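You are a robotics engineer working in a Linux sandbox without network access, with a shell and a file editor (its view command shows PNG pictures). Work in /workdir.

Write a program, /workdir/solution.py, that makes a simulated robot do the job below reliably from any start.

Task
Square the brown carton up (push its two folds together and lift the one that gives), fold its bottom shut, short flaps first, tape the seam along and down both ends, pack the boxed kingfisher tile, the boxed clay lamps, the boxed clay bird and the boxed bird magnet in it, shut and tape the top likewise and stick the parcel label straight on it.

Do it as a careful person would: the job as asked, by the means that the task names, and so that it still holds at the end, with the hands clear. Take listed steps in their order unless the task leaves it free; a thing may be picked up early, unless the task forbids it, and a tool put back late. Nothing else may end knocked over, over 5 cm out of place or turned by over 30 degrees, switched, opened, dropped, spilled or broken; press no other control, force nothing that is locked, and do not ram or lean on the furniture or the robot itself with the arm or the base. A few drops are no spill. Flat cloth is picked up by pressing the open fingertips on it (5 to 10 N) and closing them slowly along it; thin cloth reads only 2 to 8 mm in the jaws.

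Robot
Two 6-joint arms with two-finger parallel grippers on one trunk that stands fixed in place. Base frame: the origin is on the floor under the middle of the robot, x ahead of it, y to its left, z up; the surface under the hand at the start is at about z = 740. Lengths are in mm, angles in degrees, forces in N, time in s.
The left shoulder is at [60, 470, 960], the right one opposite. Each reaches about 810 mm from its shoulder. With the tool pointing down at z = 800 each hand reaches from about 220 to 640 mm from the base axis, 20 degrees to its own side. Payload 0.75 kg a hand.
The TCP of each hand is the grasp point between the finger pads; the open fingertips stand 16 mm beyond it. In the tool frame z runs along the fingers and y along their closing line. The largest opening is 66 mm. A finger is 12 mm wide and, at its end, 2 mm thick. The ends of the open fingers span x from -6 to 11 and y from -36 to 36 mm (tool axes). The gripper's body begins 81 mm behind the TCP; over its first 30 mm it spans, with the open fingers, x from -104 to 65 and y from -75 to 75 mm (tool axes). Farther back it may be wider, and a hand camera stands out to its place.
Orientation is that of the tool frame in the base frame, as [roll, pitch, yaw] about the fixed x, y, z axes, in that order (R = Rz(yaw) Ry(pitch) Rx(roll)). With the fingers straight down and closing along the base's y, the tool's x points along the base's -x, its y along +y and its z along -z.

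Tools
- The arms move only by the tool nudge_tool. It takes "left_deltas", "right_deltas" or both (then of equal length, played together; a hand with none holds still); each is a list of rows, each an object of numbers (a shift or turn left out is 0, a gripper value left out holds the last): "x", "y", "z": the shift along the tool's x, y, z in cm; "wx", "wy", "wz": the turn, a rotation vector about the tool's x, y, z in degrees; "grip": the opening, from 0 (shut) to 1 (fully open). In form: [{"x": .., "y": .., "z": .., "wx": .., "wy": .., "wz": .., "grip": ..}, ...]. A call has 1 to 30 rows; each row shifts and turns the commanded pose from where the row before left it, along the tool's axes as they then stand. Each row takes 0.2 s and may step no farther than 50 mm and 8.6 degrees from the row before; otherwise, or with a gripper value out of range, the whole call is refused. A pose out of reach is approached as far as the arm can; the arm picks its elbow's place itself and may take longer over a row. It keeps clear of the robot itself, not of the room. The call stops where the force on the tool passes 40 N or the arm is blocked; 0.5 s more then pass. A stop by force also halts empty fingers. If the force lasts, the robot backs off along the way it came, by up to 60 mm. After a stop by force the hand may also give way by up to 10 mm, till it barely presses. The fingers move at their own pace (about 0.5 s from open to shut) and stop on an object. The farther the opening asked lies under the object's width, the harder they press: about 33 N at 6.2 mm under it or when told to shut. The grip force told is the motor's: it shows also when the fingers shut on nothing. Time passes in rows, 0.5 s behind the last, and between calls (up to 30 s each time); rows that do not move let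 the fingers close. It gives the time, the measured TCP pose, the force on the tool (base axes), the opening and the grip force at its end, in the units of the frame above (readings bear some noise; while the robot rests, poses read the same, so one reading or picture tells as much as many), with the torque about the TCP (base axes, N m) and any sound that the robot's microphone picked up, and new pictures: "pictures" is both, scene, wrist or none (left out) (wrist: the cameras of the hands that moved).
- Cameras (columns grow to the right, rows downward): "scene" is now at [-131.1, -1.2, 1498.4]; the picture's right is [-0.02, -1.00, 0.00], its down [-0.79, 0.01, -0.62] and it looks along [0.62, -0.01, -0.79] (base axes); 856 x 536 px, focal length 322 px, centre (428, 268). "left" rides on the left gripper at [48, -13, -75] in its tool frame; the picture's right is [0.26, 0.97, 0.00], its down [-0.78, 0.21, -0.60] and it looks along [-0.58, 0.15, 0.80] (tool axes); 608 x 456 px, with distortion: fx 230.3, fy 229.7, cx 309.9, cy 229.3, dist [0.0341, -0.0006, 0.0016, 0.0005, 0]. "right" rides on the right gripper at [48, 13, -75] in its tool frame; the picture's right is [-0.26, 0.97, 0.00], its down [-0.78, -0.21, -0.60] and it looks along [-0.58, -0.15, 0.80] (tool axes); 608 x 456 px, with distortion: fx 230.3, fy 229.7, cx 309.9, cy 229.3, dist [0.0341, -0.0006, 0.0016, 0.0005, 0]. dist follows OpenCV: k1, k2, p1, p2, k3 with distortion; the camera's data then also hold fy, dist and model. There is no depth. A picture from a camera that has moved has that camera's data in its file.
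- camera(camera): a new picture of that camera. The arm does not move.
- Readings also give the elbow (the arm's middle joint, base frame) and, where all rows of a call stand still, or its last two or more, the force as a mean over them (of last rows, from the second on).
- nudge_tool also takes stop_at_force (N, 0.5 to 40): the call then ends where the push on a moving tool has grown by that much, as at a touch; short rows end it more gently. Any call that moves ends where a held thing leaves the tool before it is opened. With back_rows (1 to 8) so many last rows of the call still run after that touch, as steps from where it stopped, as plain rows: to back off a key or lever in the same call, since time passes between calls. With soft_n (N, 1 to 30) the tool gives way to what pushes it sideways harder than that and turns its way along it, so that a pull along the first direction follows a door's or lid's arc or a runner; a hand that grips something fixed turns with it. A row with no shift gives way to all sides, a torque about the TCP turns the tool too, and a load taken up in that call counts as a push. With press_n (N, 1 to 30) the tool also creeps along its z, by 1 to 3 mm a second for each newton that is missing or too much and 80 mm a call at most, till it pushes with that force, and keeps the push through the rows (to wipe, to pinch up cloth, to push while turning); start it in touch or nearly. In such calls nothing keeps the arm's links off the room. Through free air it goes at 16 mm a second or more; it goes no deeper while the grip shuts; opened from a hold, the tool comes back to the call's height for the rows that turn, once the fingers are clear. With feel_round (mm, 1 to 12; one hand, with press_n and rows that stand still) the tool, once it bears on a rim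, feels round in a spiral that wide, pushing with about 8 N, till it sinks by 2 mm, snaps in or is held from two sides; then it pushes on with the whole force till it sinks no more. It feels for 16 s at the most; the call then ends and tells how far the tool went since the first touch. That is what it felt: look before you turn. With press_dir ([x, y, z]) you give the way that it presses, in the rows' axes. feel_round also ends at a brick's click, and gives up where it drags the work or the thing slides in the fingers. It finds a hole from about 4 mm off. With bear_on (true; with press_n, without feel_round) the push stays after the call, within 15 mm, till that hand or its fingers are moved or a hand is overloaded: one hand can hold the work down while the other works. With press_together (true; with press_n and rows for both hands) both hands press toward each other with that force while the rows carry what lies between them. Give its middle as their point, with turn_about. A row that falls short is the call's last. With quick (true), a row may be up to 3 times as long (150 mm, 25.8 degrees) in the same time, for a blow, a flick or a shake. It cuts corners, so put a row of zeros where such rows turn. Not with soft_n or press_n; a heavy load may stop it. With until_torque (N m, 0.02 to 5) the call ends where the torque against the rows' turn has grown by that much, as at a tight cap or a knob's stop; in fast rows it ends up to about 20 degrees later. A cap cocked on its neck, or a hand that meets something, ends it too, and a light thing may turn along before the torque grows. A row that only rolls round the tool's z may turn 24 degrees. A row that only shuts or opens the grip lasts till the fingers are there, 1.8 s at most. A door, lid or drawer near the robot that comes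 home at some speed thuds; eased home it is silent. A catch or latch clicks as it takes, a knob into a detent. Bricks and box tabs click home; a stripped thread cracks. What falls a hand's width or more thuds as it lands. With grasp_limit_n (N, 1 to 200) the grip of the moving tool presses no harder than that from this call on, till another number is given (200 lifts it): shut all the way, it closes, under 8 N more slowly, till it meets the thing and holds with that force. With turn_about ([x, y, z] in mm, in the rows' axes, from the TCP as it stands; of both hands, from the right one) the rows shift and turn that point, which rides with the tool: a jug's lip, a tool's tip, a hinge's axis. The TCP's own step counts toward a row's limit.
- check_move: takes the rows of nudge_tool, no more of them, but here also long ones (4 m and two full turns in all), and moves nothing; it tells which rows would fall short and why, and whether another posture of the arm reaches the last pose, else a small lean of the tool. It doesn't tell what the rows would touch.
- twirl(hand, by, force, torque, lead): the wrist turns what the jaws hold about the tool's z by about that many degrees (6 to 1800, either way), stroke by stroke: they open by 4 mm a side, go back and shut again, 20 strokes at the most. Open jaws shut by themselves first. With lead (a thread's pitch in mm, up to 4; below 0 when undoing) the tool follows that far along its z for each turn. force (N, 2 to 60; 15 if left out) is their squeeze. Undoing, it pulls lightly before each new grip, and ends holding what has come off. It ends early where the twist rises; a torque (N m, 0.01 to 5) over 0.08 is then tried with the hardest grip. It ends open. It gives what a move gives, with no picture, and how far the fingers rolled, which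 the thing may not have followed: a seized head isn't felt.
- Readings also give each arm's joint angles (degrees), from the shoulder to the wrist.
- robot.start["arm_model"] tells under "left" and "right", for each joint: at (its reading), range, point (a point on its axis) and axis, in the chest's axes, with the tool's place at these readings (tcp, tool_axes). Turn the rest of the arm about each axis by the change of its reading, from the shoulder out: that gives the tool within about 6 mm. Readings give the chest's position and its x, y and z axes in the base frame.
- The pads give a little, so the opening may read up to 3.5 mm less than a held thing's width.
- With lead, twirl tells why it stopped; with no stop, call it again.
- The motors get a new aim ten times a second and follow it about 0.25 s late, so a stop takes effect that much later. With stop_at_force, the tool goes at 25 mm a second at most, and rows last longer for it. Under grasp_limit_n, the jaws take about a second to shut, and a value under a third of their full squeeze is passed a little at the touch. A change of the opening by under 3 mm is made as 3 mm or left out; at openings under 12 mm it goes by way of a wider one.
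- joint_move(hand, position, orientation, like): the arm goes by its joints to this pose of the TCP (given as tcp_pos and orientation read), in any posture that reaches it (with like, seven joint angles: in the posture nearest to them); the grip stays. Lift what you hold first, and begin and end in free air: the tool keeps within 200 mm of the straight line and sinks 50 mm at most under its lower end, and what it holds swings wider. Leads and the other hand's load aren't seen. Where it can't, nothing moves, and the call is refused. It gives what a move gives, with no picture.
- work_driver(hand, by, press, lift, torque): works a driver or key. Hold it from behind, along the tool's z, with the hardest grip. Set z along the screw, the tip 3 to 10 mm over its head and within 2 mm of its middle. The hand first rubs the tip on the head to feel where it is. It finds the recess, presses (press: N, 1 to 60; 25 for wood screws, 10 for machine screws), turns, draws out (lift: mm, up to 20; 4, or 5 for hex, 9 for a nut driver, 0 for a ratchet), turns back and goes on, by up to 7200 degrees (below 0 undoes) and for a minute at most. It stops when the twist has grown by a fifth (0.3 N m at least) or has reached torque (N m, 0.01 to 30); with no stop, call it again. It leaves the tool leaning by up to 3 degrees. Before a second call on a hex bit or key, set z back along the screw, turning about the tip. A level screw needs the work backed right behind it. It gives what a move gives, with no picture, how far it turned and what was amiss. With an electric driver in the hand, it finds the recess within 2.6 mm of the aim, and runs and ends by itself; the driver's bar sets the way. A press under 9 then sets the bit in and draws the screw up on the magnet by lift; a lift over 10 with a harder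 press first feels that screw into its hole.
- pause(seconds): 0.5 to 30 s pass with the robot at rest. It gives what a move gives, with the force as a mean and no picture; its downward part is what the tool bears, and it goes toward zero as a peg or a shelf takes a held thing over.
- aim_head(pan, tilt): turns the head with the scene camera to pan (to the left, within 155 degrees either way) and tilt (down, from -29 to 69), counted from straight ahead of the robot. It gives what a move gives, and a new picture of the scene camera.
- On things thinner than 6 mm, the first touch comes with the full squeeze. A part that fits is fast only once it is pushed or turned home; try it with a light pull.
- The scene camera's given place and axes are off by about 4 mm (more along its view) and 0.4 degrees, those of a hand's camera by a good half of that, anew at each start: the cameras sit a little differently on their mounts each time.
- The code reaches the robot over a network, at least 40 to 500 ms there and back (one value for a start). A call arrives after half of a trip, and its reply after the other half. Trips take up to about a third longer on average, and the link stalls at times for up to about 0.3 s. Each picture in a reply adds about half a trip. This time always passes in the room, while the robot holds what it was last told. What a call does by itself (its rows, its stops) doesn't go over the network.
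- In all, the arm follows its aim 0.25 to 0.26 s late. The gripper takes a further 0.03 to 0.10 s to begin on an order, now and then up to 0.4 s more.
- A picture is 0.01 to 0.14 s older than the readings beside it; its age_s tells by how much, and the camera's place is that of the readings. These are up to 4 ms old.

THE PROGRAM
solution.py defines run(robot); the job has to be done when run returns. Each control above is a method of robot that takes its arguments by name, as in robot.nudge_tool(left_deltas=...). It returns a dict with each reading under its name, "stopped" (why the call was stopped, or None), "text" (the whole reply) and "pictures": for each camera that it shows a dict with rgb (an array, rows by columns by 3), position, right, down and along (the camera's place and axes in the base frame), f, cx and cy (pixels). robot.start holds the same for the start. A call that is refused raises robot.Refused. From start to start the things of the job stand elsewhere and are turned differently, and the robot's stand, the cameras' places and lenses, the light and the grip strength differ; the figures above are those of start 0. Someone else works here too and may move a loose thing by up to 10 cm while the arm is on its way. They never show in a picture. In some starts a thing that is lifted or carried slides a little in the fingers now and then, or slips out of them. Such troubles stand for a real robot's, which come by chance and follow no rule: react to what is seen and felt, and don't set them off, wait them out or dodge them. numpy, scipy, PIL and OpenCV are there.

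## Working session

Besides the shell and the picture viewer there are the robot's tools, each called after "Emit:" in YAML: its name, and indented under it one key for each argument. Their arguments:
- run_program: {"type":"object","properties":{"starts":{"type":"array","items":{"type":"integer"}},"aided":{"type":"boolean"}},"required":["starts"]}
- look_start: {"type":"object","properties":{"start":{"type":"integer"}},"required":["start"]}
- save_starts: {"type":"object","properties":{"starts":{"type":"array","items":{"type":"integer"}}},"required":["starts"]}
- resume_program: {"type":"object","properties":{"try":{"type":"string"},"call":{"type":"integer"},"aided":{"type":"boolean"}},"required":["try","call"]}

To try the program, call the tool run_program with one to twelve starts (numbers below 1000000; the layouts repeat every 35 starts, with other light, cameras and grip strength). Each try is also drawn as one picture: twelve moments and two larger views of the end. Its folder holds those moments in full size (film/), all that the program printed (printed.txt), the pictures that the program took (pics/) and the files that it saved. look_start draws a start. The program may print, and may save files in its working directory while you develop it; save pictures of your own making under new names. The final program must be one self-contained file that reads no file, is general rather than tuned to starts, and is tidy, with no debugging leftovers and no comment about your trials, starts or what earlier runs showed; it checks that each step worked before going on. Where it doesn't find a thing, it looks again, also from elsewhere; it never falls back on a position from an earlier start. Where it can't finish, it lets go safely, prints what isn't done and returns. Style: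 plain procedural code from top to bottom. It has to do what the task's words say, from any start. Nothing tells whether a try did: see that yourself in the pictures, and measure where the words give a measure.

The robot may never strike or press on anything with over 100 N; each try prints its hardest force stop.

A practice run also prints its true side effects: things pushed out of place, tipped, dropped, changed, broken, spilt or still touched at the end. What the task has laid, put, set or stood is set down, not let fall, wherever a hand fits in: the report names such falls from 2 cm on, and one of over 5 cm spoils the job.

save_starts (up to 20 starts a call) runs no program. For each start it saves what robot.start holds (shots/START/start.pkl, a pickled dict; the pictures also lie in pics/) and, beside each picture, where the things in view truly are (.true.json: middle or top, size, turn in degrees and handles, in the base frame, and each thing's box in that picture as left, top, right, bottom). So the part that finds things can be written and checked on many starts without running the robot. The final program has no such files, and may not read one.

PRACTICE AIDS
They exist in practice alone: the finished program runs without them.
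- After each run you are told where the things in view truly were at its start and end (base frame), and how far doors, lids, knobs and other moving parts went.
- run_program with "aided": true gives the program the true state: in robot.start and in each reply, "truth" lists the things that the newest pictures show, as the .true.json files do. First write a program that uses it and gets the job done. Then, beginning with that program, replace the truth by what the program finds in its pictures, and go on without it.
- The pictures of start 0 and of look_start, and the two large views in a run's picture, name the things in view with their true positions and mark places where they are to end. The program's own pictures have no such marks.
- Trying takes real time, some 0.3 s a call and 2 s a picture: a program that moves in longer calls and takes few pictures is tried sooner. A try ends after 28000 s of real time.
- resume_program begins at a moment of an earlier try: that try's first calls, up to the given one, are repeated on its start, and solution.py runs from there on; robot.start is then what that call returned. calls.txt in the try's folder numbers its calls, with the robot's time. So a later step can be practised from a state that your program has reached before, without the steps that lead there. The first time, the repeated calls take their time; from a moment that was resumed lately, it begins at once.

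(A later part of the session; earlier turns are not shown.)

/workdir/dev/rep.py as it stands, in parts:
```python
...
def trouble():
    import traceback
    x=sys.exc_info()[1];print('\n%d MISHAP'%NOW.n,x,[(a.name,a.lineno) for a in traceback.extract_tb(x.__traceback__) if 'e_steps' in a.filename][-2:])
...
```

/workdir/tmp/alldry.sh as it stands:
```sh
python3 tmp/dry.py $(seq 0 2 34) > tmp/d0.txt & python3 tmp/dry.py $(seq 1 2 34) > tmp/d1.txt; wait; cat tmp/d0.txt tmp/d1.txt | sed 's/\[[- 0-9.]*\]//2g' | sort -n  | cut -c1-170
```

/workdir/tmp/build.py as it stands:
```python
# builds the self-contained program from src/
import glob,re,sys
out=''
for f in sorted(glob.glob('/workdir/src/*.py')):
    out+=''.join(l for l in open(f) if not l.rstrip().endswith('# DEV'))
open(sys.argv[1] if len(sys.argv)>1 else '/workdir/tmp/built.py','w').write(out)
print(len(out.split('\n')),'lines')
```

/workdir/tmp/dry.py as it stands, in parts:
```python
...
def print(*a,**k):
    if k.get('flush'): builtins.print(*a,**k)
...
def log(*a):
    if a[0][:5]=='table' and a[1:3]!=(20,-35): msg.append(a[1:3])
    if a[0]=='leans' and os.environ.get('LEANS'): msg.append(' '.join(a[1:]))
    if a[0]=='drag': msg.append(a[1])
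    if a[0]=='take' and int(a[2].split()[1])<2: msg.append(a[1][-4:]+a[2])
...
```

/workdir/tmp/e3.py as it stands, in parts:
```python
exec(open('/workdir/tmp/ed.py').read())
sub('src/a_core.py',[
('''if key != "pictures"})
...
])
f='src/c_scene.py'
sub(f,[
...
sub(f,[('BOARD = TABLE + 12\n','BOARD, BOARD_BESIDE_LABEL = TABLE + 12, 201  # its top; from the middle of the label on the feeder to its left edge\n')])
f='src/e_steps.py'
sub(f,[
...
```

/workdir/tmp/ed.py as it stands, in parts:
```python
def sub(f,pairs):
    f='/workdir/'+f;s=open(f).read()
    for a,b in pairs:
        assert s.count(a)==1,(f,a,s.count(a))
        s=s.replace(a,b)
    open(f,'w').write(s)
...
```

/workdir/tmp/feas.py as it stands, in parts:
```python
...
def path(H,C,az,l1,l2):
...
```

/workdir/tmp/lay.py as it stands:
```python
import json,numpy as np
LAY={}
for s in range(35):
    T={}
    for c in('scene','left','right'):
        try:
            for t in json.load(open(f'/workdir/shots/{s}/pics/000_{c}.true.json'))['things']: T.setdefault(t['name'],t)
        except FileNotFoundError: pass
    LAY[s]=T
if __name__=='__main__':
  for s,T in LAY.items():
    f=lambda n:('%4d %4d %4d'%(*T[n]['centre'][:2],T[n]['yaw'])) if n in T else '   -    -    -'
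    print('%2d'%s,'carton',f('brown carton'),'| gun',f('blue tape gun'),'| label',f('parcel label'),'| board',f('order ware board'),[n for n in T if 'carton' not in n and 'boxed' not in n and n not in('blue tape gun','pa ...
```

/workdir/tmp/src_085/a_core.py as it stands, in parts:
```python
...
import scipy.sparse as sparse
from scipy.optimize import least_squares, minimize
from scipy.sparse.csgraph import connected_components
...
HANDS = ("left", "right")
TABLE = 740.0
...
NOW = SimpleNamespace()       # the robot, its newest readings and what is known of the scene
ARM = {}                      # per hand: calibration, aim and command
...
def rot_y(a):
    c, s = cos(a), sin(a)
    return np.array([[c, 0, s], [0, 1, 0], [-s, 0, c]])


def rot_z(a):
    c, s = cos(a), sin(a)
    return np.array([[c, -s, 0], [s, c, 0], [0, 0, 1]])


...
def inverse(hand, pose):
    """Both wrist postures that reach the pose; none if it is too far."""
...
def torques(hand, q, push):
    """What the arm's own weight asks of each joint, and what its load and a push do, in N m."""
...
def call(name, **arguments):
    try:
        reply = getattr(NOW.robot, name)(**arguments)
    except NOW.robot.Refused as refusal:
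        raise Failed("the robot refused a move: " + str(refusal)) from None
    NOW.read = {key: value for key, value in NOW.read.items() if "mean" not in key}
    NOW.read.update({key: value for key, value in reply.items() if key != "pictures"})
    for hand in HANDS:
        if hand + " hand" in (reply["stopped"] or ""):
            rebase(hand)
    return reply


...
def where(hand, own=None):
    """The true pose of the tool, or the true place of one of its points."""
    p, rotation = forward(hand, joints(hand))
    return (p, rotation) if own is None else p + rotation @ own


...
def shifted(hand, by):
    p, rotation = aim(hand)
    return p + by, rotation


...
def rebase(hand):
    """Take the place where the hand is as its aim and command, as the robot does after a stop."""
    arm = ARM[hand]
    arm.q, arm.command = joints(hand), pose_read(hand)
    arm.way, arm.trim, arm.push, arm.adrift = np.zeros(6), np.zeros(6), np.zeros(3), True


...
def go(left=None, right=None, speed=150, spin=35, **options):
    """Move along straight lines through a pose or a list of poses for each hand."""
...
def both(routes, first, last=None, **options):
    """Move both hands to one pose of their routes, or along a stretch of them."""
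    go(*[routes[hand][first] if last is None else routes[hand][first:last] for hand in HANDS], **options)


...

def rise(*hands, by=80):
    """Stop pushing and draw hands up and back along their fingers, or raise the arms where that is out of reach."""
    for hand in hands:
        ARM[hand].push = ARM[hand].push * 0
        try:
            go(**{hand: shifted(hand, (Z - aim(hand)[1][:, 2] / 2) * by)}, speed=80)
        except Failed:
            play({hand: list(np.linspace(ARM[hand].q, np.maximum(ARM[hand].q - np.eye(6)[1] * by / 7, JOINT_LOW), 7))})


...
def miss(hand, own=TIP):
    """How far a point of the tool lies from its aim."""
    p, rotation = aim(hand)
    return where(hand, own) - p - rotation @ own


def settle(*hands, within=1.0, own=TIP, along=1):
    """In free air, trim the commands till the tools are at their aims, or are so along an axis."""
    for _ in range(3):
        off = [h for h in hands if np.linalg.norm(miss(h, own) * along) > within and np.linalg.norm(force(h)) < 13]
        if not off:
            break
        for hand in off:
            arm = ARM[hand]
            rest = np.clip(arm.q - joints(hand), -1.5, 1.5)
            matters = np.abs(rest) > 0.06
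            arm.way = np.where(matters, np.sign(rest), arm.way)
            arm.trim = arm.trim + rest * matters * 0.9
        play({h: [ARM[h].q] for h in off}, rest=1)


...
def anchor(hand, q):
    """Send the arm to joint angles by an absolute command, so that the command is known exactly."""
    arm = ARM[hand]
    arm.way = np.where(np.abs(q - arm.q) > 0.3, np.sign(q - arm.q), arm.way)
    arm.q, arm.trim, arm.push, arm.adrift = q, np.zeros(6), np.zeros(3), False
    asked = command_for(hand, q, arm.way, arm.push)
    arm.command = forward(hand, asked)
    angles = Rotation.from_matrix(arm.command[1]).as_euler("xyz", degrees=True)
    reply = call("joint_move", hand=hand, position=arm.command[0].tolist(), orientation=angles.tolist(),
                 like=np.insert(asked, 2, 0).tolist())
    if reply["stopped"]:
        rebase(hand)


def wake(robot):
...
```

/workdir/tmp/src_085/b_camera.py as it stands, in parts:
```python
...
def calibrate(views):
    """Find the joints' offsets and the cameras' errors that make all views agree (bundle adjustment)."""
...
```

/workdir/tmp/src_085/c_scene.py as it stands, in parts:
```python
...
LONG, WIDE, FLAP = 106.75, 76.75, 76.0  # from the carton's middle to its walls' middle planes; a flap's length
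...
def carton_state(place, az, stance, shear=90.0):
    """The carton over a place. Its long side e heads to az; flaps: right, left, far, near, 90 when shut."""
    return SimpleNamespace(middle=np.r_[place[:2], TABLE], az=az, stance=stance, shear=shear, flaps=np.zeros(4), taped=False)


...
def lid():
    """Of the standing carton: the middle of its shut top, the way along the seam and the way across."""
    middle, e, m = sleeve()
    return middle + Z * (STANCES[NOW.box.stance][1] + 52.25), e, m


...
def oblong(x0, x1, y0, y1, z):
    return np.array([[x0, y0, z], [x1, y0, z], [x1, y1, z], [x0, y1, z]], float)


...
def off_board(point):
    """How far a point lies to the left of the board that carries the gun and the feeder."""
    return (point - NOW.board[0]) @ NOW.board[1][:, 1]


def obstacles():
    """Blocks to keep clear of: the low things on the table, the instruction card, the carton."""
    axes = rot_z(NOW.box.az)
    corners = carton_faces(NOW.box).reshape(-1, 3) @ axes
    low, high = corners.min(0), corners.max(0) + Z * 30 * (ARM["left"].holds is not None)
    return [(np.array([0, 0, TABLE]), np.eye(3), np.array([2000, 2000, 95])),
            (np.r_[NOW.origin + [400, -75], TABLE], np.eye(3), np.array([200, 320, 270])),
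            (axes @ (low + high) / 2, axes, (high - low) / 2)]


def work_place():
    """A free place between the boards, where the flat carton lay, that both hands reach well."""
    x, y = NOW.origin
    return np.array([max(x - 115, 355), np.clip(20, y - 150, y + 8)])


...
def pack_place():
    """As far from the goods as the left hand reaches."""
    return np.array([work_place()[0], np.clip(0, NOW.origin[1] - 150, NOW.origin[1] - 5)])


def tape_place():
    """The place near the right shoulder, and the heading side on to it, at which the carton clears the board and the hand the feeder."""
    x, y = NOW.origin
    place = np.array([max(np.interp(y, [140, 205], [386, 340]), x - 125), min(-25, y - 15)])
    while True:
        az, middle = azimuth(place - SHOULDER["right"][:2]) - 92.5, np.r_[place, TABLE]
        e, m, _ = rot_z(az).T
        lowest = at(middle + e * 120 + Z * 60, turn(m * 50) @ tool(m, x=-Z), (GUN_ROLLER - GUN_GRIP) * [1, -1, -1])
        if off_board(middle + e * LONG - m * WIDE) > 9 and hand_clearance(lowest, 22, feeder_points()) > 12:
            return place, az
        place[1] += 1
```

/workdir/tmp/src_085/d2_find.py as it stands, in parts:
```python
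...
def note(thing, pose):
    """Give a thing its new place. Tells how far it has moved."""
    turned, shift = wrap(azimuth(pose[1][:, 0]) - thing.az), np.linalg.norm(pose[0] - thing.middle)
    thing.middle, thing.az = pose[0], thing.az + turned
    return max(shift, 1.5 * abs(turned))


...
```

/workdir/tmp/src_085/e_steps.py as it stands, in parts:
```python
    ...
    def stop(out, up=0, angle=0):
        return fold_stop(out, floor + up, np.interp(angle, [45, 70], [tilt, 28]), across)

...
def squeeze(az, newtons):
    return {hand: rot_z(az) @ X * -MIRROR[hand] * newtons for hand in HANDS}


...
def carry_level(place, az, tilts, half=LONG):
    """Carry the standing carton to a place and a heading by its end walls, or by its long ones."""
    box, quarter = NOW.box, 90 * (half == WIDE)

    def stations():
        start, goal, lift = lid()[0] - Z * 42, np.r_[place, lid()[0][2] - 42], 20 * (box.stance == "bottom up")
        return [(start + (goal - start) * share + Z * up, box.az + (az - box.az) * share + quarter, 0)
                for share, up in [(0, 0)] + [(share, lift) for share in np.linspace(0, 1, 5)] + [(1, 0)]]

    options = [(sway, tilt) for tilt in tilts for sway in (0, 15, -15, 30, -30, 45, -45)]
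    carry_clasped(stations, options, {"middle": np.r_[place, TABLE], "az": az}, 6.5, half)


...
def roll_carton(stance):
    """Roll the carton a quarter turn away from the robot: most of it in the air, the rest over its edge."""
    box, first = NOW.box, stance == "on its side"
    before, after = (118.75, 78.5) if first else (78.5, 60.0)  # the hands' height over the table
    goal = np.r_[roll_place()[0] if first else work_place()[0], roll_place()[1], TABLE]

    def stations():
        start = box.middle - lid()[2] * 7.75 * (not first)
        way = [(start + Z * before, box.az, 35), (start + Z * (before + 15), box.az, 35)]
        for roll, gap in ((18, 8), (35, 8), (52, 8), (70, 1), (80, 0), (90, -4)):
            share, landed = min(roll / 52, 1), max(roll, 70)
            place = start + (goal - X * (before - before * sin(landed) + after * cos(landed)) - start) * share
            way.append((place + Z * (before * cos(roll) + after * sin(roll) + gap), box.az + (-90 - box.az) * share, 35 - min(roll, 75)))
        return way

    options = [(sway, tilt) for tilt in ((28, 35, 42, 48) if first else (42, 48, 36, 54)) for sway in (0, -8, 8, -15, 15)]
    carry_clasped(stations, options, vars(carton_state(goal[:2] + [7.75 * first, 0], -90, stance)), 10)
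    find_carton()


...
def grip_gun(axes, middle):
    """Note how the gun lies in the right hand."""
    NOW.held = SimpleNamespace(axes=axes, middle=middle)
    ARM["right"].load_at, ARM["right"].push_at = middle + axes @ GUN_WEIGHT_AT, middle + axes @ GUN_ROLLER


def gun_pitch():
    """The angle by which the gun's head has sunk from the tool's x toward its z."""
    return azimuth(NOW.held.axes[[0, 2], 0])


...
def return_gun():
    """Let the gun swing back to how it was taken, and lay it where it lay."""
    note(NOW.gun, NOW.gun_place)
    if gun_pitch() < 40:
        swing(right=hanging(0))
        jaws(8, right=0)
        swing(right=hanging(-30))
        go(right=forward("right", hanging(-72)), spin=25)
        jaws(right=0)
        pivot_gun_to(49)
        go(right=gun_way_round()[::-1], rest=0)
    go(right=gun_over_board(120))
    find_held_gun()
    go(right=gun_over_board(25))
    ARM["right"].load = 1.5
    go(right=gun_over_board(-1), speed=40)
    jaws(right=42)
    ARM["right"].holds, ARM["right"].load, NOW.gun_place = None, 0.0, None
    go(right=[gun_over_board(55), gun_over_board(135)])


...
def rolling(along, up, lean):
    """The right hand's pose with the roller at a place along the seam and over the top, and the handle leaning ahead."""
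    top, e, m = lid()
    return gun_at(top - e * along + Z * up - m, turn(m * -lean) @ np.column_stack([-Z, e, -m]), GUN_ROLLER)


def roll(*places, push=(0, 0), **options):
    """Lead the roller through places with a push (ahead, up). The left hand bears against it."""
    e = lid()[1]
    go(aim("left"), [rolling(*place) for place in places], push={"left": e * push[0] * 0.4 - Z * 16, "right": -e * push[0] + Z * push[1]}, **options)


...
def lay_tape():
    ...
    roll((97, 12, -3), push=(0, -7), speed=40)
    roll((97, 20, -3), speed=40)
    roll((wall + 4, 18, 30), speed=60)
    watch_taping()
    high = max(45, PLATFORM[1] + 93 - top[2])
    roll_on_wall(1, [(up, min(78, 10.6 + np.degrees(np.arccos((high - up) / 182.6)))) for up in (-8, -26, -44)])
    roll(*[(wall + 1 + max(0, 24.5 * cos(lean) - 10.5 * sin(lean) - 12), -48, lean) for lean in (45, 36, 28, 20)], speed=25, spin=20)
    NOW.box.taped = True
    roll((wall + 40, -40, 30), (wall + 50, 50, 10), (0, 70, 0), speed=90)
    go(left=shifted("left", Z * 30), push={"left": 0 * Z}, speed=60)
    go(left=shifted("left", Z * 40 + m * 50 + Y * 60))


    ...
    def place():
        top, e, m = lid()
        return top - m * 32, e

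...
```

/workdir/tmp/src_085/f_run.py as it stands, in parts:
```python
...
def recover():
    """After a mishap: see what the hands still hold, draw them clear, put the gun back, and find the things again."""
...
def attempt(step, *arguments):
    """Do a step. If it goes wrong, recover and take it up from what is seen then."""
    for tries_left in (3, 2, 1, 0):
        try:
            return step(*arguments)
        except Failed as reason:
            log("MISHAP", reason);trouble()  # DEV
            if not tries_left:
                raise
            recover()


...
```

```bash
cd /workdir && cat tmp/ed.py && cat > tmp/e1.py <<'E'
exec(open('/workdir/tmp/ed.py').read())
sub('src/a_core.py',[('''    for hand in HANDS:
        if hand + " hand" in (reply["stopped"] or ""):
            rebase(hand)
    return reply''','''    if reply["stopped"]:
        for hand in HANDS:
            rebase(hand)
    return reply'''),
('''    reply = call("joint_move", hand=hand, position=arm.command[0].tolist(), orientation=angles.tolist(),
                 like=np.insert(asked, 2, 0).tolist())
    if reply["stopped"]:
        rebase(hand)
''','''    call("joint_move", hand=hand, position=arm.command[0].tolist(), orientation=angles.tolist(), like=np.insert(asked, 2, 0).tolist())
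'''),
('"""Take the place where the hand is as its aim and command, as the robot does after a stop."""','"""Take the place where the hand is as its aim and command, as the robot does for both hands after a stop."""'),
('import least_squares, minimize','import least_squares')])
sub('src/c_scene.py',[('''def obstacles():''','''def beside_board(place, az, gap=14):
    """A place, moved to the left if need be, at which the standing carton keeps a gap to that board."""
    corners = np.r_[place, TABLE] + oblong(-LONG - 2, LONG + 2, -WIDE - 2, WIDE + 2, 0) @ rot_z(az).T
    return np.array(place) + [0, max(0, gap - off_board(corners).min())]


def obstacles():'''),
('return np.array([max(x - 115, 355), np.clip(20, y - 150, y + 8)])','return beside_board([max(x - 115, 355), np.clip(20, y - 150, y + 8)], -90)'),
('return np.array([work_place()[0], np.clip(0, NOW.origin[1] - 150, NOW.origin[1] - 5)])','return beside_board([work_place()[0], np.clip(0, NOW.origin[1] - 150, NOW.origin[1] - 5)], -90)'),
('''        if off_board(middle + e * LONG - m * WIDE) > 9 and hand_clearance''','''        if beside_board(place, az)[1] == place[1] and hand_clearance''')])
sub('src/e_steps.py',[('''    for _ in range(3):
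        both(routes, 2, speed=25, push=squeeze(first[1], push))
        push = np.clip(newtons + 1.15 * (miss("left") - miss("right")) @ rot_z(first[1]) @ X, -8, 18)''',
'''    for _ in range(2):  # hands that stop short of their aims press the harder
        both(routes, 2, speed=25, push=squeeze(first[1], push))
        push = np.clip(newtons + 0.55 * (miss("left") - miss("right")) @ rot_z(first[1]) @ X, -4, 14)'''),
('''        start, goal, lift = lid()[0] - Z * 42, np.r_[place, lid()[0][2] - 42], 20 * (box.stance == "bottom up")
        return [(start + (goal - start) * share + Z * up, box.az + (az - box.az) * share + quarter, 0)
                for share, up in [(0, 0)] + [(share, lift) for share in np.linspace(0, 1, 5)] + [(1, 0)]]
''','''        start, height, lift = box.middle[:2], lid()[0][2] - 42, 20 * (box.stance == "bottom up")
        between = [(start + (place - start) * share, box.az + (az - box.az) * share) for share in np.linspace(0, 1, 5)]
        way = [(start, box.az, 0)] + [(beside_board(point, heading, 10), heading, lift) for point, heading in between] + [(place, az, 0)]
        return [(np.r_[point, height + up], heading + quarter, 0) for point, heading, up in way]
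'''),
('"az": az}, 6.5, half)','"az": az}, 7.5 if NOW.packed else 4.7, half)'),
('-90, stance)), 10)','-90, stance)), 8.5)'),
('roll((wall + 40, -40, 30), (wall + 50, 50, 10), (0, 70, 0), speed=90)','roll((wall + 30, -40, 20), (wall + 38, 50, 5), (0, 70, 0), speed=90)'),
('''    note(NOW.gun, NOW.gun_place)
    if gun_pitch() < 40:
''','''    note(NOW.gun, NOW.gun_place)
    if gun_pitch() < 40:
        go(right=shifted("right", Z * max(0, lid()[0][2] + 70 - where("right", ARM["right"].push_at)[2])), speed=80)
''')])
sub('src/f_run.py',[('''    for tries_left in (3, 2, 1, 0):
        try:
            return step(*arguments)
        except Failed as reason:
            log("MISHAP", reason);trouble()  # DEV
            if not tries_left:
                raise
            recover()
''','''    for mishaps in range(5):
        try:
            if mishaps:
                recover()
            return step(*arguments)
        except Failed as reason:
            log("MISHAP", reason);trouble()  # DEV
            if mishaps == 4:
                raise
''')])
E
python tmp/e1.py && cat src/b_camera.py && cat tmp/dry.py
```

```text
def sub(f,pairs):
    f='/workdir/'+f;s=open(f).read()
    for a,b in pairs:
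        assert s.count(a)==1,(f,a,s.count(a))
        s=s.replace(a,b)
    open(f,'w').write(s)
def between(f,a,b):
    s=open('/workdir/'+f).read();i=s.index(a);return s[i:s.index(b,i)]


# ---------------------------------------------------------------- the cameras

SURVEY = np.array([[39, 19, 80, -12, 77, 2], [75, -17, 137, -61, 70, -32], [51, -13, 111, -9, 47, 37],
                   [42, 3, 96, 9, 47, 154], [33, 36, 60, -2, 89, 108], [-8, 29, 81, 28, 109, 23],
                   [5, -24, 156, 77, 42, 59], [-48, -35, 155, 51, 56, 63]], float)  # varied postures over the table
CAMERA_DOUBT = {"scene": [0.4] * 3 + [4] * 3, "left": [0.25] * 3 + [2.5] * 3 + [2] * 6,
                "right": [0.25] * 3 + [2.5] * 3 + [2] * 6}  # turn and shift on the mount, then the joints' offsets


def camera_pose(view, error):
    """Where a camera truly was, given its error on the mount and its arm's joint offsets."""
    p, rotation = view.mount
    p, rotation = p + rotation @ error[3:6], rotation @ turn(error[:3])
    if view.name == "scene":
        return p, rotation
    tcp, axes = forward(view.name, view.q + error[6:])
    return tcp + axes @ p, axes @ rotation


def picture(name):
    """A new picture, with its camera's lens and true pose."""
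    data = call("camera", camera=name)["pictures"][name]
    u, _, v = np.linalg.svd(np.column_stack([data["right"], data["down"], data["along"]]))
    view = SimpleNamespace(name=name, rgb=np.ascontiguousarray(data["rgb"], np.uint8),
                           focal=np.array([data["f"], data.get("fy", data["f"])]),
                           middle=np.array([data["cx"], data["cy"]]), lens=np.array(data.get("dist", np.zeros(5)), float),
                           mount=(np.array(data["position"], float), u @ v),
                           arms={hand: (joints(hand), opening(hand)) for hand in HANDS})
    if name in HANDS:
        view.q = joints(name) - ARM[name].offset
        tcp, axes = forward(name, view.q)
        view.mount = axes.T @ (view.mount[0] - tcp), axes.T @ view.mount[1]
    view.eye, view.axes = camera_pose(view, NOW.error[name])
    return view


def distort(view, x, y):
    k1, k2, p1, p2, k3 = view.lens
    r = np.minimum(x * x + y * y, 9)
    gain = 1 + r * (k1 + r * (k2 + r * k3))
    return x * gain + 2 * p1 * x * y + p2 * (r + 2 * x * x), y * gain + p1 * (r + 2 * y * y) + 2 * p2 * x * y


def project(view, points):
    """The pixels of points; far outside the picture for points behind the camera."""
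    local = (points - view.eye) @ view.axes
    depth = np.maximum(local[..., 2], 1e-3)
    return np.stack(distort(view, local[..., 0] / depth, local[..., 1] / depth), -1) * view.focal + view.middle


def rays(view, pixels):
    """The lines of sight through pixels, in the camera's axes, at depth 1."""
    seen = (np.asarray(pixels, float) - view.middle) / view.focal
    true = seen.copy()
    for _ in range(8):
        true += seen - np.stack(distort(view, true[..., 0], true[..., 1]), -1)
    return np.concatenate([true, np.ones_like(true[..., :1])], -1)


def on_level(view, pixels, z):
    """Where the lines of sight through pixels meet the height z."""
    lines = rays(view, pixels) @ view.axes.T
    return view.eye + lines * (z - view.eye[2]) / np.minimum(lines[..., 2:], -1e-3)


def landmarks(views):
    """Spots that three or more views show: per sighting the view, the spot's number and the line of sight."""
    sift, lines, marks, pairs = cv2.SIFT_create(1300, contrastThreshold=0.015), [], [], []
    for view in views:
        light = cv2.erode(cv2.GaussianBlur(view.rgb.max(2), (0, 0), 1.5), np.ones((7, 7))) > 55
        spots, mark = sift.detectAndCompute(cv2.cvtColor(view.rgb, cv2.COLOR_RGB2GRAY), light.astype(np.uint8))
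        lines.append(rays(view, np.array([spot.pt for spot in spots]).reshape(-1, 2)))
        marks.append(np.sqrt(mark / mark.sum(1, keepdims=True)) if spots else None)
    first = np.cumsum([0] + [len(line) for line in lines])
    for i, a in enumerate(views):
        for j, b in enumerate(views[:i]):
            if min(len(lines[i]), len(lines[j])) < 12:
                continue
            alike = marks[i] @ marks[j].T
            best, (second, top) = alike.argmax(1), np.partition(alike, -2, axis=1)[:, -2:].T
            mine = np.flatnonzero((1 - top < 0.64 * (1 - second)) & (alike.argmax(0)[best] == np.arange(len(best))))
            normal = np.cross(lines[i][mine] @ a.axes.T, b.eye - a.eye)
            other = lines[j][best[mine]] @ b.axes.T
            mine = mine[np.abs((normal * other).sum(1)) < 0.15 * np.linalg.norm(normal, axis=1) * np.linalg.norm(other, axis=1)]
            if len(mine) >= 12:
                good = cv2.findEssentialMat(lines[i][mine, :2], lines[j][best[mine], :2], np.eye(3), cv2.RANSAC, 0.99, 0.005)[1]
                if good is not None and good.sum() >= 12:
                    mine = mine[good.ravel() > 0]
                    pairs.append([first[i] + mine, first[j] + best[mine]])
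    if not pairs:
        raise Failed("the cameras show too little to find their places")
    pairs = np.hstack(pairs)
    count, spot = connected_components(sparse.coo_matrix((np.ones(pairs.shape[1]), pairs), (first[-1],) * 2), directed=False)
    seer = np.repeat(np.arange(len(views)), np.diff(first))
    sightings, seers = np.bincount(spot), np.bincount(np.unique(spot * 100 + seer) // 100, minlength=count)
    keep = ((sightings >= 3) & (sightings == seers))[spot]
    return seer[keep], np.unique(spot[keep], return_inverse=True)[1], np.vstack(lines)[keep]


def block_matrix(values, column, columns):
    """A sparse matrix that has each small block of values in rows of its own, at the block column given."""
    return sparse.bsr_matrix((values, column, np.arange(len(values) + 1)),
                             (len(values) * values.shape[1], columns * values.shape[2])).tocsr()


def calibrate(views):
    """Find the joints' offsets and the cameras' errors that make all views agree (bundle adjustment)."""
    seer, spot, line = landmarks(views)
    doubt = np.concatenate(list(CAMERA_DOUBT.values()))
    part = {"scene": slice(0, 6), "left": slice(6, 18), "right": slice(18, 30)}
    error, count, focal = np.zeros(30), spot.max() + 1, np.array([view.focal[0] for view in views])[seer]

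    def summed(values):
        total = np.zeros((count,) + values.shape[1:])
        np.add.at(total, spot, values)
        return total

    for step in range(14):
        effect = np.zeros((len(views), 6, 30))
        for i, view in enumerate(views):
            view.eye, view.axes = camera_pose(view, error[part[view.name]])
            for k in np.arange(30)[part[view.name]]:
                eye, axes = camera_pose(view, (error + 1e-3 * np.eye(30)[k])[part[view.name]])
                effect[i, :, k] = np.r_[(axes @ view.axes.T)[[2, 0, 1], [1, 2, 0]], eye - view.eye] / 1e-3
        eye, axes = np.array([v.eye for v in views])[seer], np.array([v.axes for v in views])[seer]
        if step == 0:
            along = np.einsum("nij,nj->ni", axes, line) / np.linalg.norm(line, axis=1, keepdims=True)
            across = np.eye(3) - along[:, :, None] * along[:, None]
            points = np.linalg.solve(summed(across) + 1e-4 * np.eye(3),
                                     summed(across @ eye[..., None]) + 1e-4 * np.array([[500], [0], [TABLE]]))[..., 0]
        offset = points[spot] - eye
        local = np.einsum("nji,nj->ni", axes, offset)
        depth = np.maximum(local[:, 2:], 30)
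        wrong = (local[:, :2] / depth - line[:, :2]) * focal[:, None]
        weight = (local[:, 2] > 30) / np.sqrt(max(0.7, 12 * 0.55 ** step) ** 2 + (wrong ** 2).sum(1))
        slope = np.concatenate([np.tile(np.eye(2), (len(spot), 1, 1)), (-local[:, :2] / depth)[..., None]], 2)
        by_point = np.einsum("nij,nkj->nik", slope, axes) * (focal * weight / depth[:, 0])[:, None, None]
        by_view = block_matrix(np.concatenate([np.cross(by_point, offset[:, None]), -by_point], 2), seer, len(views))
        by_error, rest = by_view @ effect.reshape(-1, 30), (wrong * weight[:, None]).ravel()
        ease = block_matrix(np.linalg.inv(summed(by_point.transpose(0, 2, 1) @ by_point) + 1e-6 * np.eye(3)), np.arange(count), count)
        by_point = block_matrix(by_point, spot, count)
        shared, pull = by_point.T @ by_error, by_point.T @ rest
        change = -np.linalg.solve(by_error.T @ by_error - shared.T @ (ease @ shared) + np.diag(doubt ** -2.0),
                                  by_error.T @ rest - shared.T @ (ease @ pull) + error / doubt ** 2)
        error += change
        points -= (ease @ (pull + shared @ change)).reshape(-1, 3)
    NOW.error = {name: error[part[name]] for name in part}
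    for view in views:
        view.eye, view.axes = camera_pose(view, NOW.error[view.name])
    return np.median(np.linalg.norm(wrong, axis=1)), points


def survey():
    """Look at the table from many postures and calibrate arms and cameras by it. Gives the views."""
    NOW.error = {name: np.zeros(len(doubt)) for name, doubt in CAMERA_DOUBT.items()}
    call("aim_head", pan=0, tilt=50)
    views = []
    for q in SURVEY:
        swing(q, q, rest=3)
        views += [picture(hand) for hand in HANDS]
    views.append(picture("scene"))
    NOW.calibration = calibrate(views)
    for hand in HANDS:
        ARM[hand].offset = NOW.error[hand][6:]
        ARM[hand].q = ARM[hand].q + ARM[hand].offset
    return views
# dry run with an ideal fake robot: checks reach of every step on all layouts
import sys;sys.path.insert(0,'/workdir/tmp')
from lay import LAY
import glob
for f in sorted(glob.glob('/workdir/src/*.py')): exec(compile(open(f).read(),f,'exec'))
import traceback,time
np.set_printoptions(precision=0,suppress=True,linewidth=200)
import os;LIM=int(os.environ.get("LIM",7));W={'left':66,'right':66};LOW={};GM=[0];STEP=['']
def call(name,**k): return {'stopped':None,'text':''}
def joints(h): return ARM[h].q
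def opening(h): return W[h]
def force(h): return sleeve()[1]*30*MIRROR[h]*(STEP[0]=='open')
import builtins
def print(*a,**k):
    if k.get('flush'): builtins.print(*a,**k)
def play(paths,grip=None,push=None,**k):
    global LP
    if STEP[0][:4]=='tape': LP=loose_points()
    for h,p in paths.items():
        for q in p:
            v=min(margin(q),abs(q[4]),headroom(h,q),hand_clearance(forward(h,q),0,LP)+4 if STEP[0][:4] in('roll','tape','stan','spla') and not(h=='right' and NOW.gun.middle[1]-40<forward(h,q)[0][1]<NOW.gun.middle[1]+20 and forward(h,q)[0][2]<900) else 99);key=STEP[0]+':'+h[0]
            if STEP[0][:4]=='tape': GM[0]=max(GM[0],load2(h,q))
            if v<LOW.get(key,(99,))[0]: LOW[key]=(v,q)
        ARM[h].q=p[-1]
    W.update(grip or {});return True
def anchor(h,q): ARM[h].q=q;ARM[h].adrift=False
def jaws(limit=200,**w):
    for h,v in w.items(): W[h]=v or {'stand':3,'tape':22,'labe':0}.get(STEP[0][:5] if STEP[0]=='stand' else STEP[0][:4],0) or (GOODS[list(GOODS)[int(STEP[0][4])]].size[1]-1 if STEP[0][:4]=='pack' else 0)
for n in('find_flat','find_sleeve','find_carton','find_gun','find_label','find_held_label','find_stood'): globals()[n]=lambda *a,**k:0
find_good=check_packed=lambda n:0
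find_held_good=lambda n,g:(list(g),0)
find_flaps=lambda *a:0
def log(*a):
    if a[0][:5]=='table' and a[1:3]!=(20,-35): msg.append(a[1:3])
    if a[0]=='leans' and os.environ.get('LEANS'): msg.append(' '.join(a[1:]))
    if a[0]=='drag': msg.append(a[1])
    if a[0]=='take' and int(a[2].split()[1])<2: msg.append(a[1][-4:]+a[2])
def find_held_gun(t=0): pivot_gun_to(3 if gun_pitch()<30 else 49)
watch_taping=lambda:0
TP=[0]
def taped_parts(): TP[0]+=1;return (TP[0]%2==0 or not os.environ.get('TURN'),True,True)
def load2(hand,q):
    p, rotation, elbow, wrist, axes = links(hand, q);arm=ARM[hand];t=lambda pt,f:cross(pt-SHOULDER[hand],f)@axes[1]/1000
    return t((SHOULDER[hand] + elbow) / 2, -7.85 * Z)+t((elbow + wrist) / 2, -7.85 * Z)+t(wrist + 90 * rotation[:, 2], -8.8 * Z)+(t(p + rotation @ arm.load_at, -arm.load * Z) if arm.load else 0)
find_packed=find_held_good=lambda n:0
find_held_label=lambda:(0,0)
def _open():
    global where
    w=where
    def fake(h,own=None):
        if own is None: return w(h)
        p=w(h,own);p[2]=max(p[2],TABLE+(0.8 if h=='right' else 3));return p
    where=fake
    try: open_carton()
    finally: where=w
STEPS=[('open',_open),('stand',lambda:stand_carton(True)),('foldB',fold_flaps),('tapeB',lambda:tape_seam(roll_place())),('roll',turn_over),('splay',open_top)]+[('pack%d'%i,(lambda n:lambda:pack(n))(n)) for i,n in enumerate(GOODS)]+[
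 ('foldT',fold_flaps),('tapeT',lambda:tape_seam(work_place())),('label',label_parcel)]
for s in map(int,sys.argv[1:]):
    T=LAY[s];LOW.clear();GM[0]=0;t0=time.time()
    if 'brown carton' not in T: continue
    for h in HANDS: ARM[h]=SimpleNamespace(q=SURVEY[-1].copy(),adrift=False,holds=None,push=np.zeros(3),load=0,push_at=TIP,offset=np.zeros(6))
    t=T['brown carton'];NOW.box=carton_state(t['centre'],t['yaw'],'sleeve',2);NOW.origin=NOW.box.middle[:2].copy();NOW.edge_height,NOW.gun_place,NOW.packed=None,None,{}
    t=T['parcel label'];NOW.label=SimpleNamespace(middle=np.array(t['centre']),az=t['yaw']+90);NOW.board=NOW.label.middle+rot_z(NOW.label.az)@Y*201,rot_z(NOW.label.az);NOW.gun=SimpleNamespace(middle=NOW.label.middle+rot_z(t['yaw']+90)@[0,133,-46],az=t['yaw']+90)
    NOW.goods={n:good_state(n,np.r_[T['boxed '+n]['centre'][:2],BOARD],T['boxed '+n]['yaw']) for n in GOODS};msg=[]
    NOW.flaws=[]
    for n,f in STEPS:
        STEP[0]=n;LP=loose_points()
        try: f()
        except Failed as x:
            tb=[a for a in traceback.extract_tb(x.__traceback__) if 'e_steps' in a.filename][-1];msg.append('FAIL %s %s:%s'%(n,tb.name,[a.name for a in traceback.extract_tb(x.__traceback__)][-4:]))
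            for h in HANDS: ARM[h].q=SURVEY[-1].copy()
            if n=='stand': NOW.box=carton_state(work_place(),-90,'bottom up')
            if n[:4]=='roll': NOW.box=carton_state(work_place(),-90,'upright')
            for h in HANDS: ARM[h].holds=None
    print(s,NOW.origin,'G%.1f'%GM[0],msg,' '.join('%s=%.0f%s'%(k,v[0],v[1]) for k,v in LOW.items() if v[0]<LIM),flush=True)
```

```bash
cd /workdir && grep -n "rise(" src/*.py | head; cat > tmp/e2.py <<'E'
exec(open('/workdir/tmp/ed.py').read())
sub('src/e_steps.py',[('''        go(right=shifted("right", Z * max(0, lid()[0][2] + 70 - where("right", ARM["right"].push_at)[2])), speed=80)
''','')])
sub('src/a_core.py',[('def rise(*hands, by=80):','def rise(*hands):'),
('''        ARM[hand].push = ARM[hand].push * 0
''','''        ARM[hand].push, by = np.zeros(3), 160 if ARM[hand].holds == "gun" else 80
''')])
sub('src/b_camera.py',[(between('src/b_camera.py','def on_level','def landmarks'),''),
('''    return np.median(np.linalg.norm(wrong, axis=1)), points
''','''    NOW.calibration = np.median(np.linalg.norm(wrong, axis=1)), points  # DEV
'''),('    NOW.calibration = calibrate(views)\n','    calibrate(views)\n')])
E
python tmp/e2.py && grep -n on_level dev/*.py src/*.py | head -3; python tmp/build.py && python -m pyflakes tmp/built.py; python - <<'E'
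import re,ast
s=open('/workdir/tmp/built.py').read()
t=ast.parse(s)
names=[n.name for n in t.body if isinstance(n,ast.FunctionDef)]+[x.id for n in t.body if isinstance(n,ast.Assign) for tt in n.targets for x in ast.walk(tt) if isinstance(x,ast.Name)]
print([n for n in names if len(re.findall(r'\b'+n+r'\b',s))<2])
E
LEANS=1 sh tmp/alldry.sh
```

```text
src/a_core.py:415:def rise(*hands, by=80):
src/f_run.py:49:    rise(*HANDS)
src/f_run.py:77:            rise(hand)
src/f_run.py:85:                rise(hand)
2295 lines
[]
0 [466.  71.] G11.0 ['-66 -68 -70', '78 78 71', '-54 -60 -66', '71 65 57'] label:r=5
1 [426. 110.] G11.0 ['l3,0', '-66 -68 -70', '78 78 71', '-54 -60 -66', '71 65 57'] 
2 [426. 198.] G11.7 ['l5,0', 'r5,1', '-46 -46 -48', '72 70 67', '-46 -46 -46', '63 63 57'] label:r=5
3 [482.  99.] G11.0 ['r7,1', '-66 -68 -70', '78 78 71', '-54 -60 -66', '71 65 57'] label:r=5
4 [415.  11.] G11.0 ['l8,0', 'r3,0', '-66 -68 -70', '78 78 71', '-54 -62 -66', '71 65 57'] pack2:l=6 label:r=6
5 [481.  15.] G11.0 [(11, 40), '-66 -68 -70', '78 78 71', '-54 -60 -66', '71 65 57'] 
6 [427.  -9.] G11.0 ['-66 -68 -70', '78 78 71', '-54 -62 -68', '71 65 57'] 
7 [479.  98.] G11.0 ['-66 -68 -70', '78 78 71', '-54 -60 -66', '71 65 57'] pack1:l=7 label:r=5
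8 [451.   2.] G11.0 ['r5,0', '-66 -68 -70', '78 78 71', '-54 -62 -70', '71 65 57'] 
9 [420. 110.] G11.0 ['l4,0', '-66 -68 -70', '78 78 71', '-54 -60 -66', '71 65 57'] 
10 [418. 206.] G11.7 ['l6,0', 'r5,0', (20, 40), '-46 -46 -46', '68 68 65', '-46 -46 -46', '61 61 57'] label:r=5
12 [484.  70.] G11.0 ['-66 -68 -70', '78 78 71', 'tileclear -3', '-54 -60 -66', '71 65 57'] label:r=5
13 [487.  54.] G11.0 ['r1,8', (20, -10), '-66 -68 -70', '78 78 71', '-54 -60 -66', '71 65 57'] label:r=5
14 [476. 155.] G11.5 ['r6,6', '-60 -62 -66', '78 78 71', '-48 -52 -54', '71 65 57'] 
15 [410.  95.] G11.0 ['l8,0', 'r4,0', '-66 -68 -70', '78 78 71', '-54 -60 -64', '71 65 57'] 
16 [472.  39.] G11.0 ['r0,18', '-66 -68 -70', '78 78 71', '-54 -60 -66', '71 65 57'] label:r=5
17 [426.  57.] G11.0 ['l2,0', (20, 40), '-66 -68 -70', '78 78 71', '-54 -60 -66', '71 65 57'] 
18 [454. 181.] G11.2 ['-66 -68 -70', '78 78 71', '-54 -60 -66', '71 65 57'] 
19 [405.   3.] G11.0 ['-66 -68 -70', '78 78 71', '-54 -60 -64', '71 65 57'] pack1:l=7 pack2:l=6
20 [435.  39.] G11.0 ['r4,0', '-66 -68 -70', '78 78 71', '-54 -60 -66', '71 65 57'] 
21 [484.  43.] G11.0 ['r0,15', (11, 40), '-66 -68 -70', '78 78 71', '-54 -60 -66', '71 65 57'] label:r=5
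22 [470.  60.] G11.0 ['r0,9', '-66 -68 -70', '78 78 71', '-54 -60 -66', '71 65 57'] label:r=5
23 [474.  65.] G11.0 ['-66 -68 -70', '78 78 71', '-54 -60 -66', '71 65 57'] label:r=5
24 [399. 105.] G11.1 ['l8,0', 'r0,10', (20, 40), '-66 -68 -70', '78 78 71', '-54 -58 -60', '71 65 57'] label:r=5
25 [416. 166.] G11.3 ['l5,0', '-66 -68 -70', '78 78 71', '-54 -60 -66', '71 65 57'] 
26 [468. 175.] G11.6 ['r14,0', '-58 -62 -64', '78 78 71', '-48 -50 -52', '71 65 57'] roll:r=5
27 [431. 168.] G11.4 ['-66 -68 -70', '78 78 71', '-54 -58 -62', '71 65 57'] label:r=5
28 [448.  -1.] G11.0 ['r0,9', '-66 -68 -70', '78 78 71', '-54 -62 -68', '71 65 57'] 
29 [470.  53.] G11.0 [(20, -10), '-66 -68 -70', '78 78 71', '-54 -60 -66', '71 65 57'] label:r=5
30 [466. 204.] G11.7 ['-46 -46 -46', '68 68 65', '-46 -46 -46', '61 61 57'] stand:r=6
31 [483.  56.] G11.0 ['r5,0', '-66 -68 -70', '78 78 71', '-54 -60 -66', '71 65 57'] label:r=5
32 [454.  88.] G11.0 ['-66 -68 -70', '78 78 71', '-54 -60 -66', '71 65 57'] 
33 [463.  39.] G11.0 ['r1,15', '-66 -68 -70', '78 78 71', '-54 -60 -66', '71 65 57'] label:r=5
34 [449. 169.] G11.1 ['-66 -68 -70', '78 78 71', '-54 -60 -66', '71 65 57'] label:r=5
python3.13: No module named pyflakes
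```

```bash
cd /workdir && cat > tmp/gp2.py <<'E'
import sys;sys.path.insert(0,'/workdir/tmp')
from lay import LAY
import glob
for f in sorted(glob.glob('/workdir/src/*.py')): exec(compile(open(f).read(),f,'exec'))
def G(pose):
    Q=inverse('right',pose)
    return sum(torques('right',Q[0],0*Z))[1] if Q else 99
for h in HANDS: ARM[h]=SimpleNamespace(holds='gun',load=3.8)
axes=rot_y(-3)@np.diag([1,-1,-1.]);grip_gun(axes,-axes@np.array([-36,-17,-3.]))
w=LONG+13.75
for s in (10,30,26):
    T=LAY[s];t=T['brown carton'];NOW.origin=np.array(t['centre'][:2]);t=T['parcel label'];NOW.label=SimpleNamespace(middle=np.array(t['centre']),az=t['yaw']+90);NOW.board=np.array(t['centre'])+rot_z(t['yaw']+90)@Y*201,rot_z(t['yaw']+90)
    p0,az0=tape_place();print(s,p0,az0)
    for dx in(0,-12):
      for d in(4,0,-4,-8):
        az=az0+d;place=beside_board([p0[0]+dx,-50],az);o=[]
        for st in('upright','bottom up'):
            NOW.box=carton_state(place,az,st)
            o.append(' '.join('%.2f'%G(rolling(-w,-8,l)) for l in(-30,-46,-58,-70))+' / '+' '.join('%.2f'%G(rolling(*a)) for a in((w,-44,46),(w,-44,57),(w+30,-40,20))))
        print(place.round(),round(az),*o,sep=' | ')
E
python tmp/gp2.py
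```

```text
10 [340.  69.] -29.950997770932226
[340.  64.] | -26 | 11.06 11.49 11.74 11.92 / 10.68 10.97 10.24 | 10.86 11.30 11.56 11.76 / 10.44 10.74 9.98
[340.  68.] | -30 | 10.73 11.12 11.37 11.55 / 11.11 11.42 10.62 | 10.50 10.90 11.16 11.36 / 10.89 11.22 10.39
[340.  71.] | -34 | 10.39 10.75 10.99 11.17 / 11.52 11.85 10.98 | 10.13 10.50 10.75 10.95 / 11.34 11.69 10.78
[340.  73.] | -38 | 10.04 10.37 10.60 10.78 / 11.92 12.27 11.34 | 9.76 10.09 10.33 10.53 / 11.77 12.14 11.16
[328.  64.] | -26 | 10.86 11.28 11.54 11.72 / 10.66 10.95 10.19 | 10.64 11.08 11.35 11.54 / 10.41 10.72 9.94
[328.  67.] | -30 | 10.52 10.92 11.16 11.35 / 11.08 11.40 10.57 | 10.28 10.68 10.94 11.14 / 10.87 11.20 10.34
[328.  70.] | -34 | 10.18 10.54 10.78 10.97 / 11.50 11.84 10.94 | 9.91 10.28 10.53 10.73 / 11.31 11.67 10.74
[328.  73.] | -38 | 9.84 10.16 10.39 10.58 / 11.90 12.26 11.30 | 9.54 9.87 10.11 10.32 / 11.74 12.13 11.12
30 [341.  69.] -30.034644356985112
[341.  64.] | -26 | 11.07 11.49 11.75 11.92 / 10.68 10.97 10.24 | 10.86 11.30 11.57 11.76 / 10.43 10.73 9.98
[341.  68.] | -30 | 10.74 11.13 11.38 11.56 / 11.12 11.43 10.63 | 10.51 10.91 11.17 11.37 / 10.91 11.23 10.40
[341.  72.] | -34 | 10.41 10.77 11.01 11.19 / 11.55 11.89 11.02 | 10.15 10.52 10.77 10.97 / 11.37 11.72 10.81
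[341.  76.] | -38 | 10.08 10.40 10.63 10.81 / 11.97 12.32 11.40 | 9.80 10.13 10.36 10.56 / 11.82 12.20 11.22
[329.  64.] | -26 | 10.87 11.30 11.55 11.73 / 10.68 10.97 10.22 | 10.65 11.09 11.36 11.56 / 10.43 10.74 9.96
[329.  69.] | -30 | 10.55 10.94 11.19 11.37 / 11.12 11.44 10.61 | 10.31 10.71 10.97 11.17 / 10.91 11.25 10.38
[329.  73.] | -34 | 10.22 10.58 10.82 11.00 / 11.55 11.89 11.00 | 9.95 10.32 10.57 10.77 / 11.37 11.73 10.80
[329.  76.] | -38 | 9.89 10.21 10.44 10.62 / 11.97 12.33 11.38 | 9.60 9.92 10.16 10.36 / 11.83 12.21 11.20
26 [361.23076923  34.        ] -33.365920749499516
[361.  30.] | -29 | 10.70 11.14 11.41 11.60 / 10.32 10.62 9.85 | 10.47 10.93 11.21 11.42 / 10.05 10.36 9.57
[361.  34.] | -33 | 10.36 10.77 11.03 11.22 / 10.74 11.07 10.23 | 10.10 10.53 10.81 11.01 / 10.51 10.85 9.98
[361.  37.] | -37 | 10.01 10.40 10.65 10.84 / 11.16 11.51 10.60 | 9.73 10.13 10.39 10.60 / 10.95 11.32 10.37
[361.  39.] | -41 | 9.66 10.01 10.26 10.45 / 11.56 11.93 10.96 | 9.36 9.71 9.97 10.18 / 11.39 11.77 10.76
[349.  30.] | -29 | 10.49 10.93 11.21 11.40 / 10.30 10.61 9.81 | 10.25 10.71 10.99 11.20 / 10.03 10.36 9.53
[349.  34.] | -33 | 10.15 10.57 10.83 11.02 / 10.72 11.06 10.19 | 9.88 10.31 10.59 10.80 / 10.49 10.84 9.94
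[349.  37.] | -37 | 9.80 10.19 10.44 10.64 / 11.14 11.50 10.56 | 9.51 9.90 10.17 10.39 / 10.94 11.31 10.34
[349.  39.] | -41 | 9.46 9.81 10.05 10.25 / 11.54 11.92 10.92 | 9.14 9.49 9.75 9.97 / 11.37 11.76 10.72
```

```bash
cd /workdir && sed -i 's/\[:2\]) - 92.5, np.r_\[place, TABLE\]/[:2]) - 94, np.r_[place, TABLE]/' src/c_scene.py && grep -n "\- 94" src/c_scene.py && LEANS=1 TURN=1 sh tmp/alldry.sh | cut -c1-150 | grep -v "'-66 -68 -70', '78 78 71', '-66 -68 -70', '78 78 71', '-54 -6[02] -[67]"
```

```text
142:        az, middle = azimuth(place - SHOULDER["right"][:2]) - 94, np.r_[place, TABLE]
2 [426. 198.] G11.7 ['l5,0', 'r5,1', '-50 -54 -56', '64 62 61', '-50 -54 -56', '64 62 61', '-46 -46 -46', '57 57 55', '-46 -46 -46', '57 57 55'] label
10 [418. 206.] G11.7 ['l6,0', 'r5,0', (20, 40), '-48 -50 -54', '62 60 59', '-48 -50 -54', '62 60 59', '-46 -46 -46', '55 55 53', '-46 -46 -46', '55 55
12 [484.  70.] G11.1 ['-66 -68 -70', '78 78 71', '-66 -68 -70', '78 78 71', 'tileclear -3', '-54 -60 -66', '71 65 57', '-54 -60 -66', '71 65 57'] labe
14 [476. 155.] G11.7 ['r6,6', '-64 -68 -70', '76 74 71', '-64 -68 -70', '76 74 71', '-52 -56 -58', '67 65 57', '-52 -56 -58', '67 65 57'] 
26 [468. 175.] G11.7 ['r14,0', '-66 -68 -70', '76 76 71', '-66 -68 -70', '76 76 71', '-54 -58 -60', '69 65 57', '-54 -58 -60', '69 65 57'] roll:r=5
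30 [466. 204.] G11.7 ['-48 -50 -52', '62 60 59', '-48 -50 -52', '62 60 59', '-46 -46 -46', '55 55 53', '-46 -46 -46', '55 55 53'] stand:r=6
```

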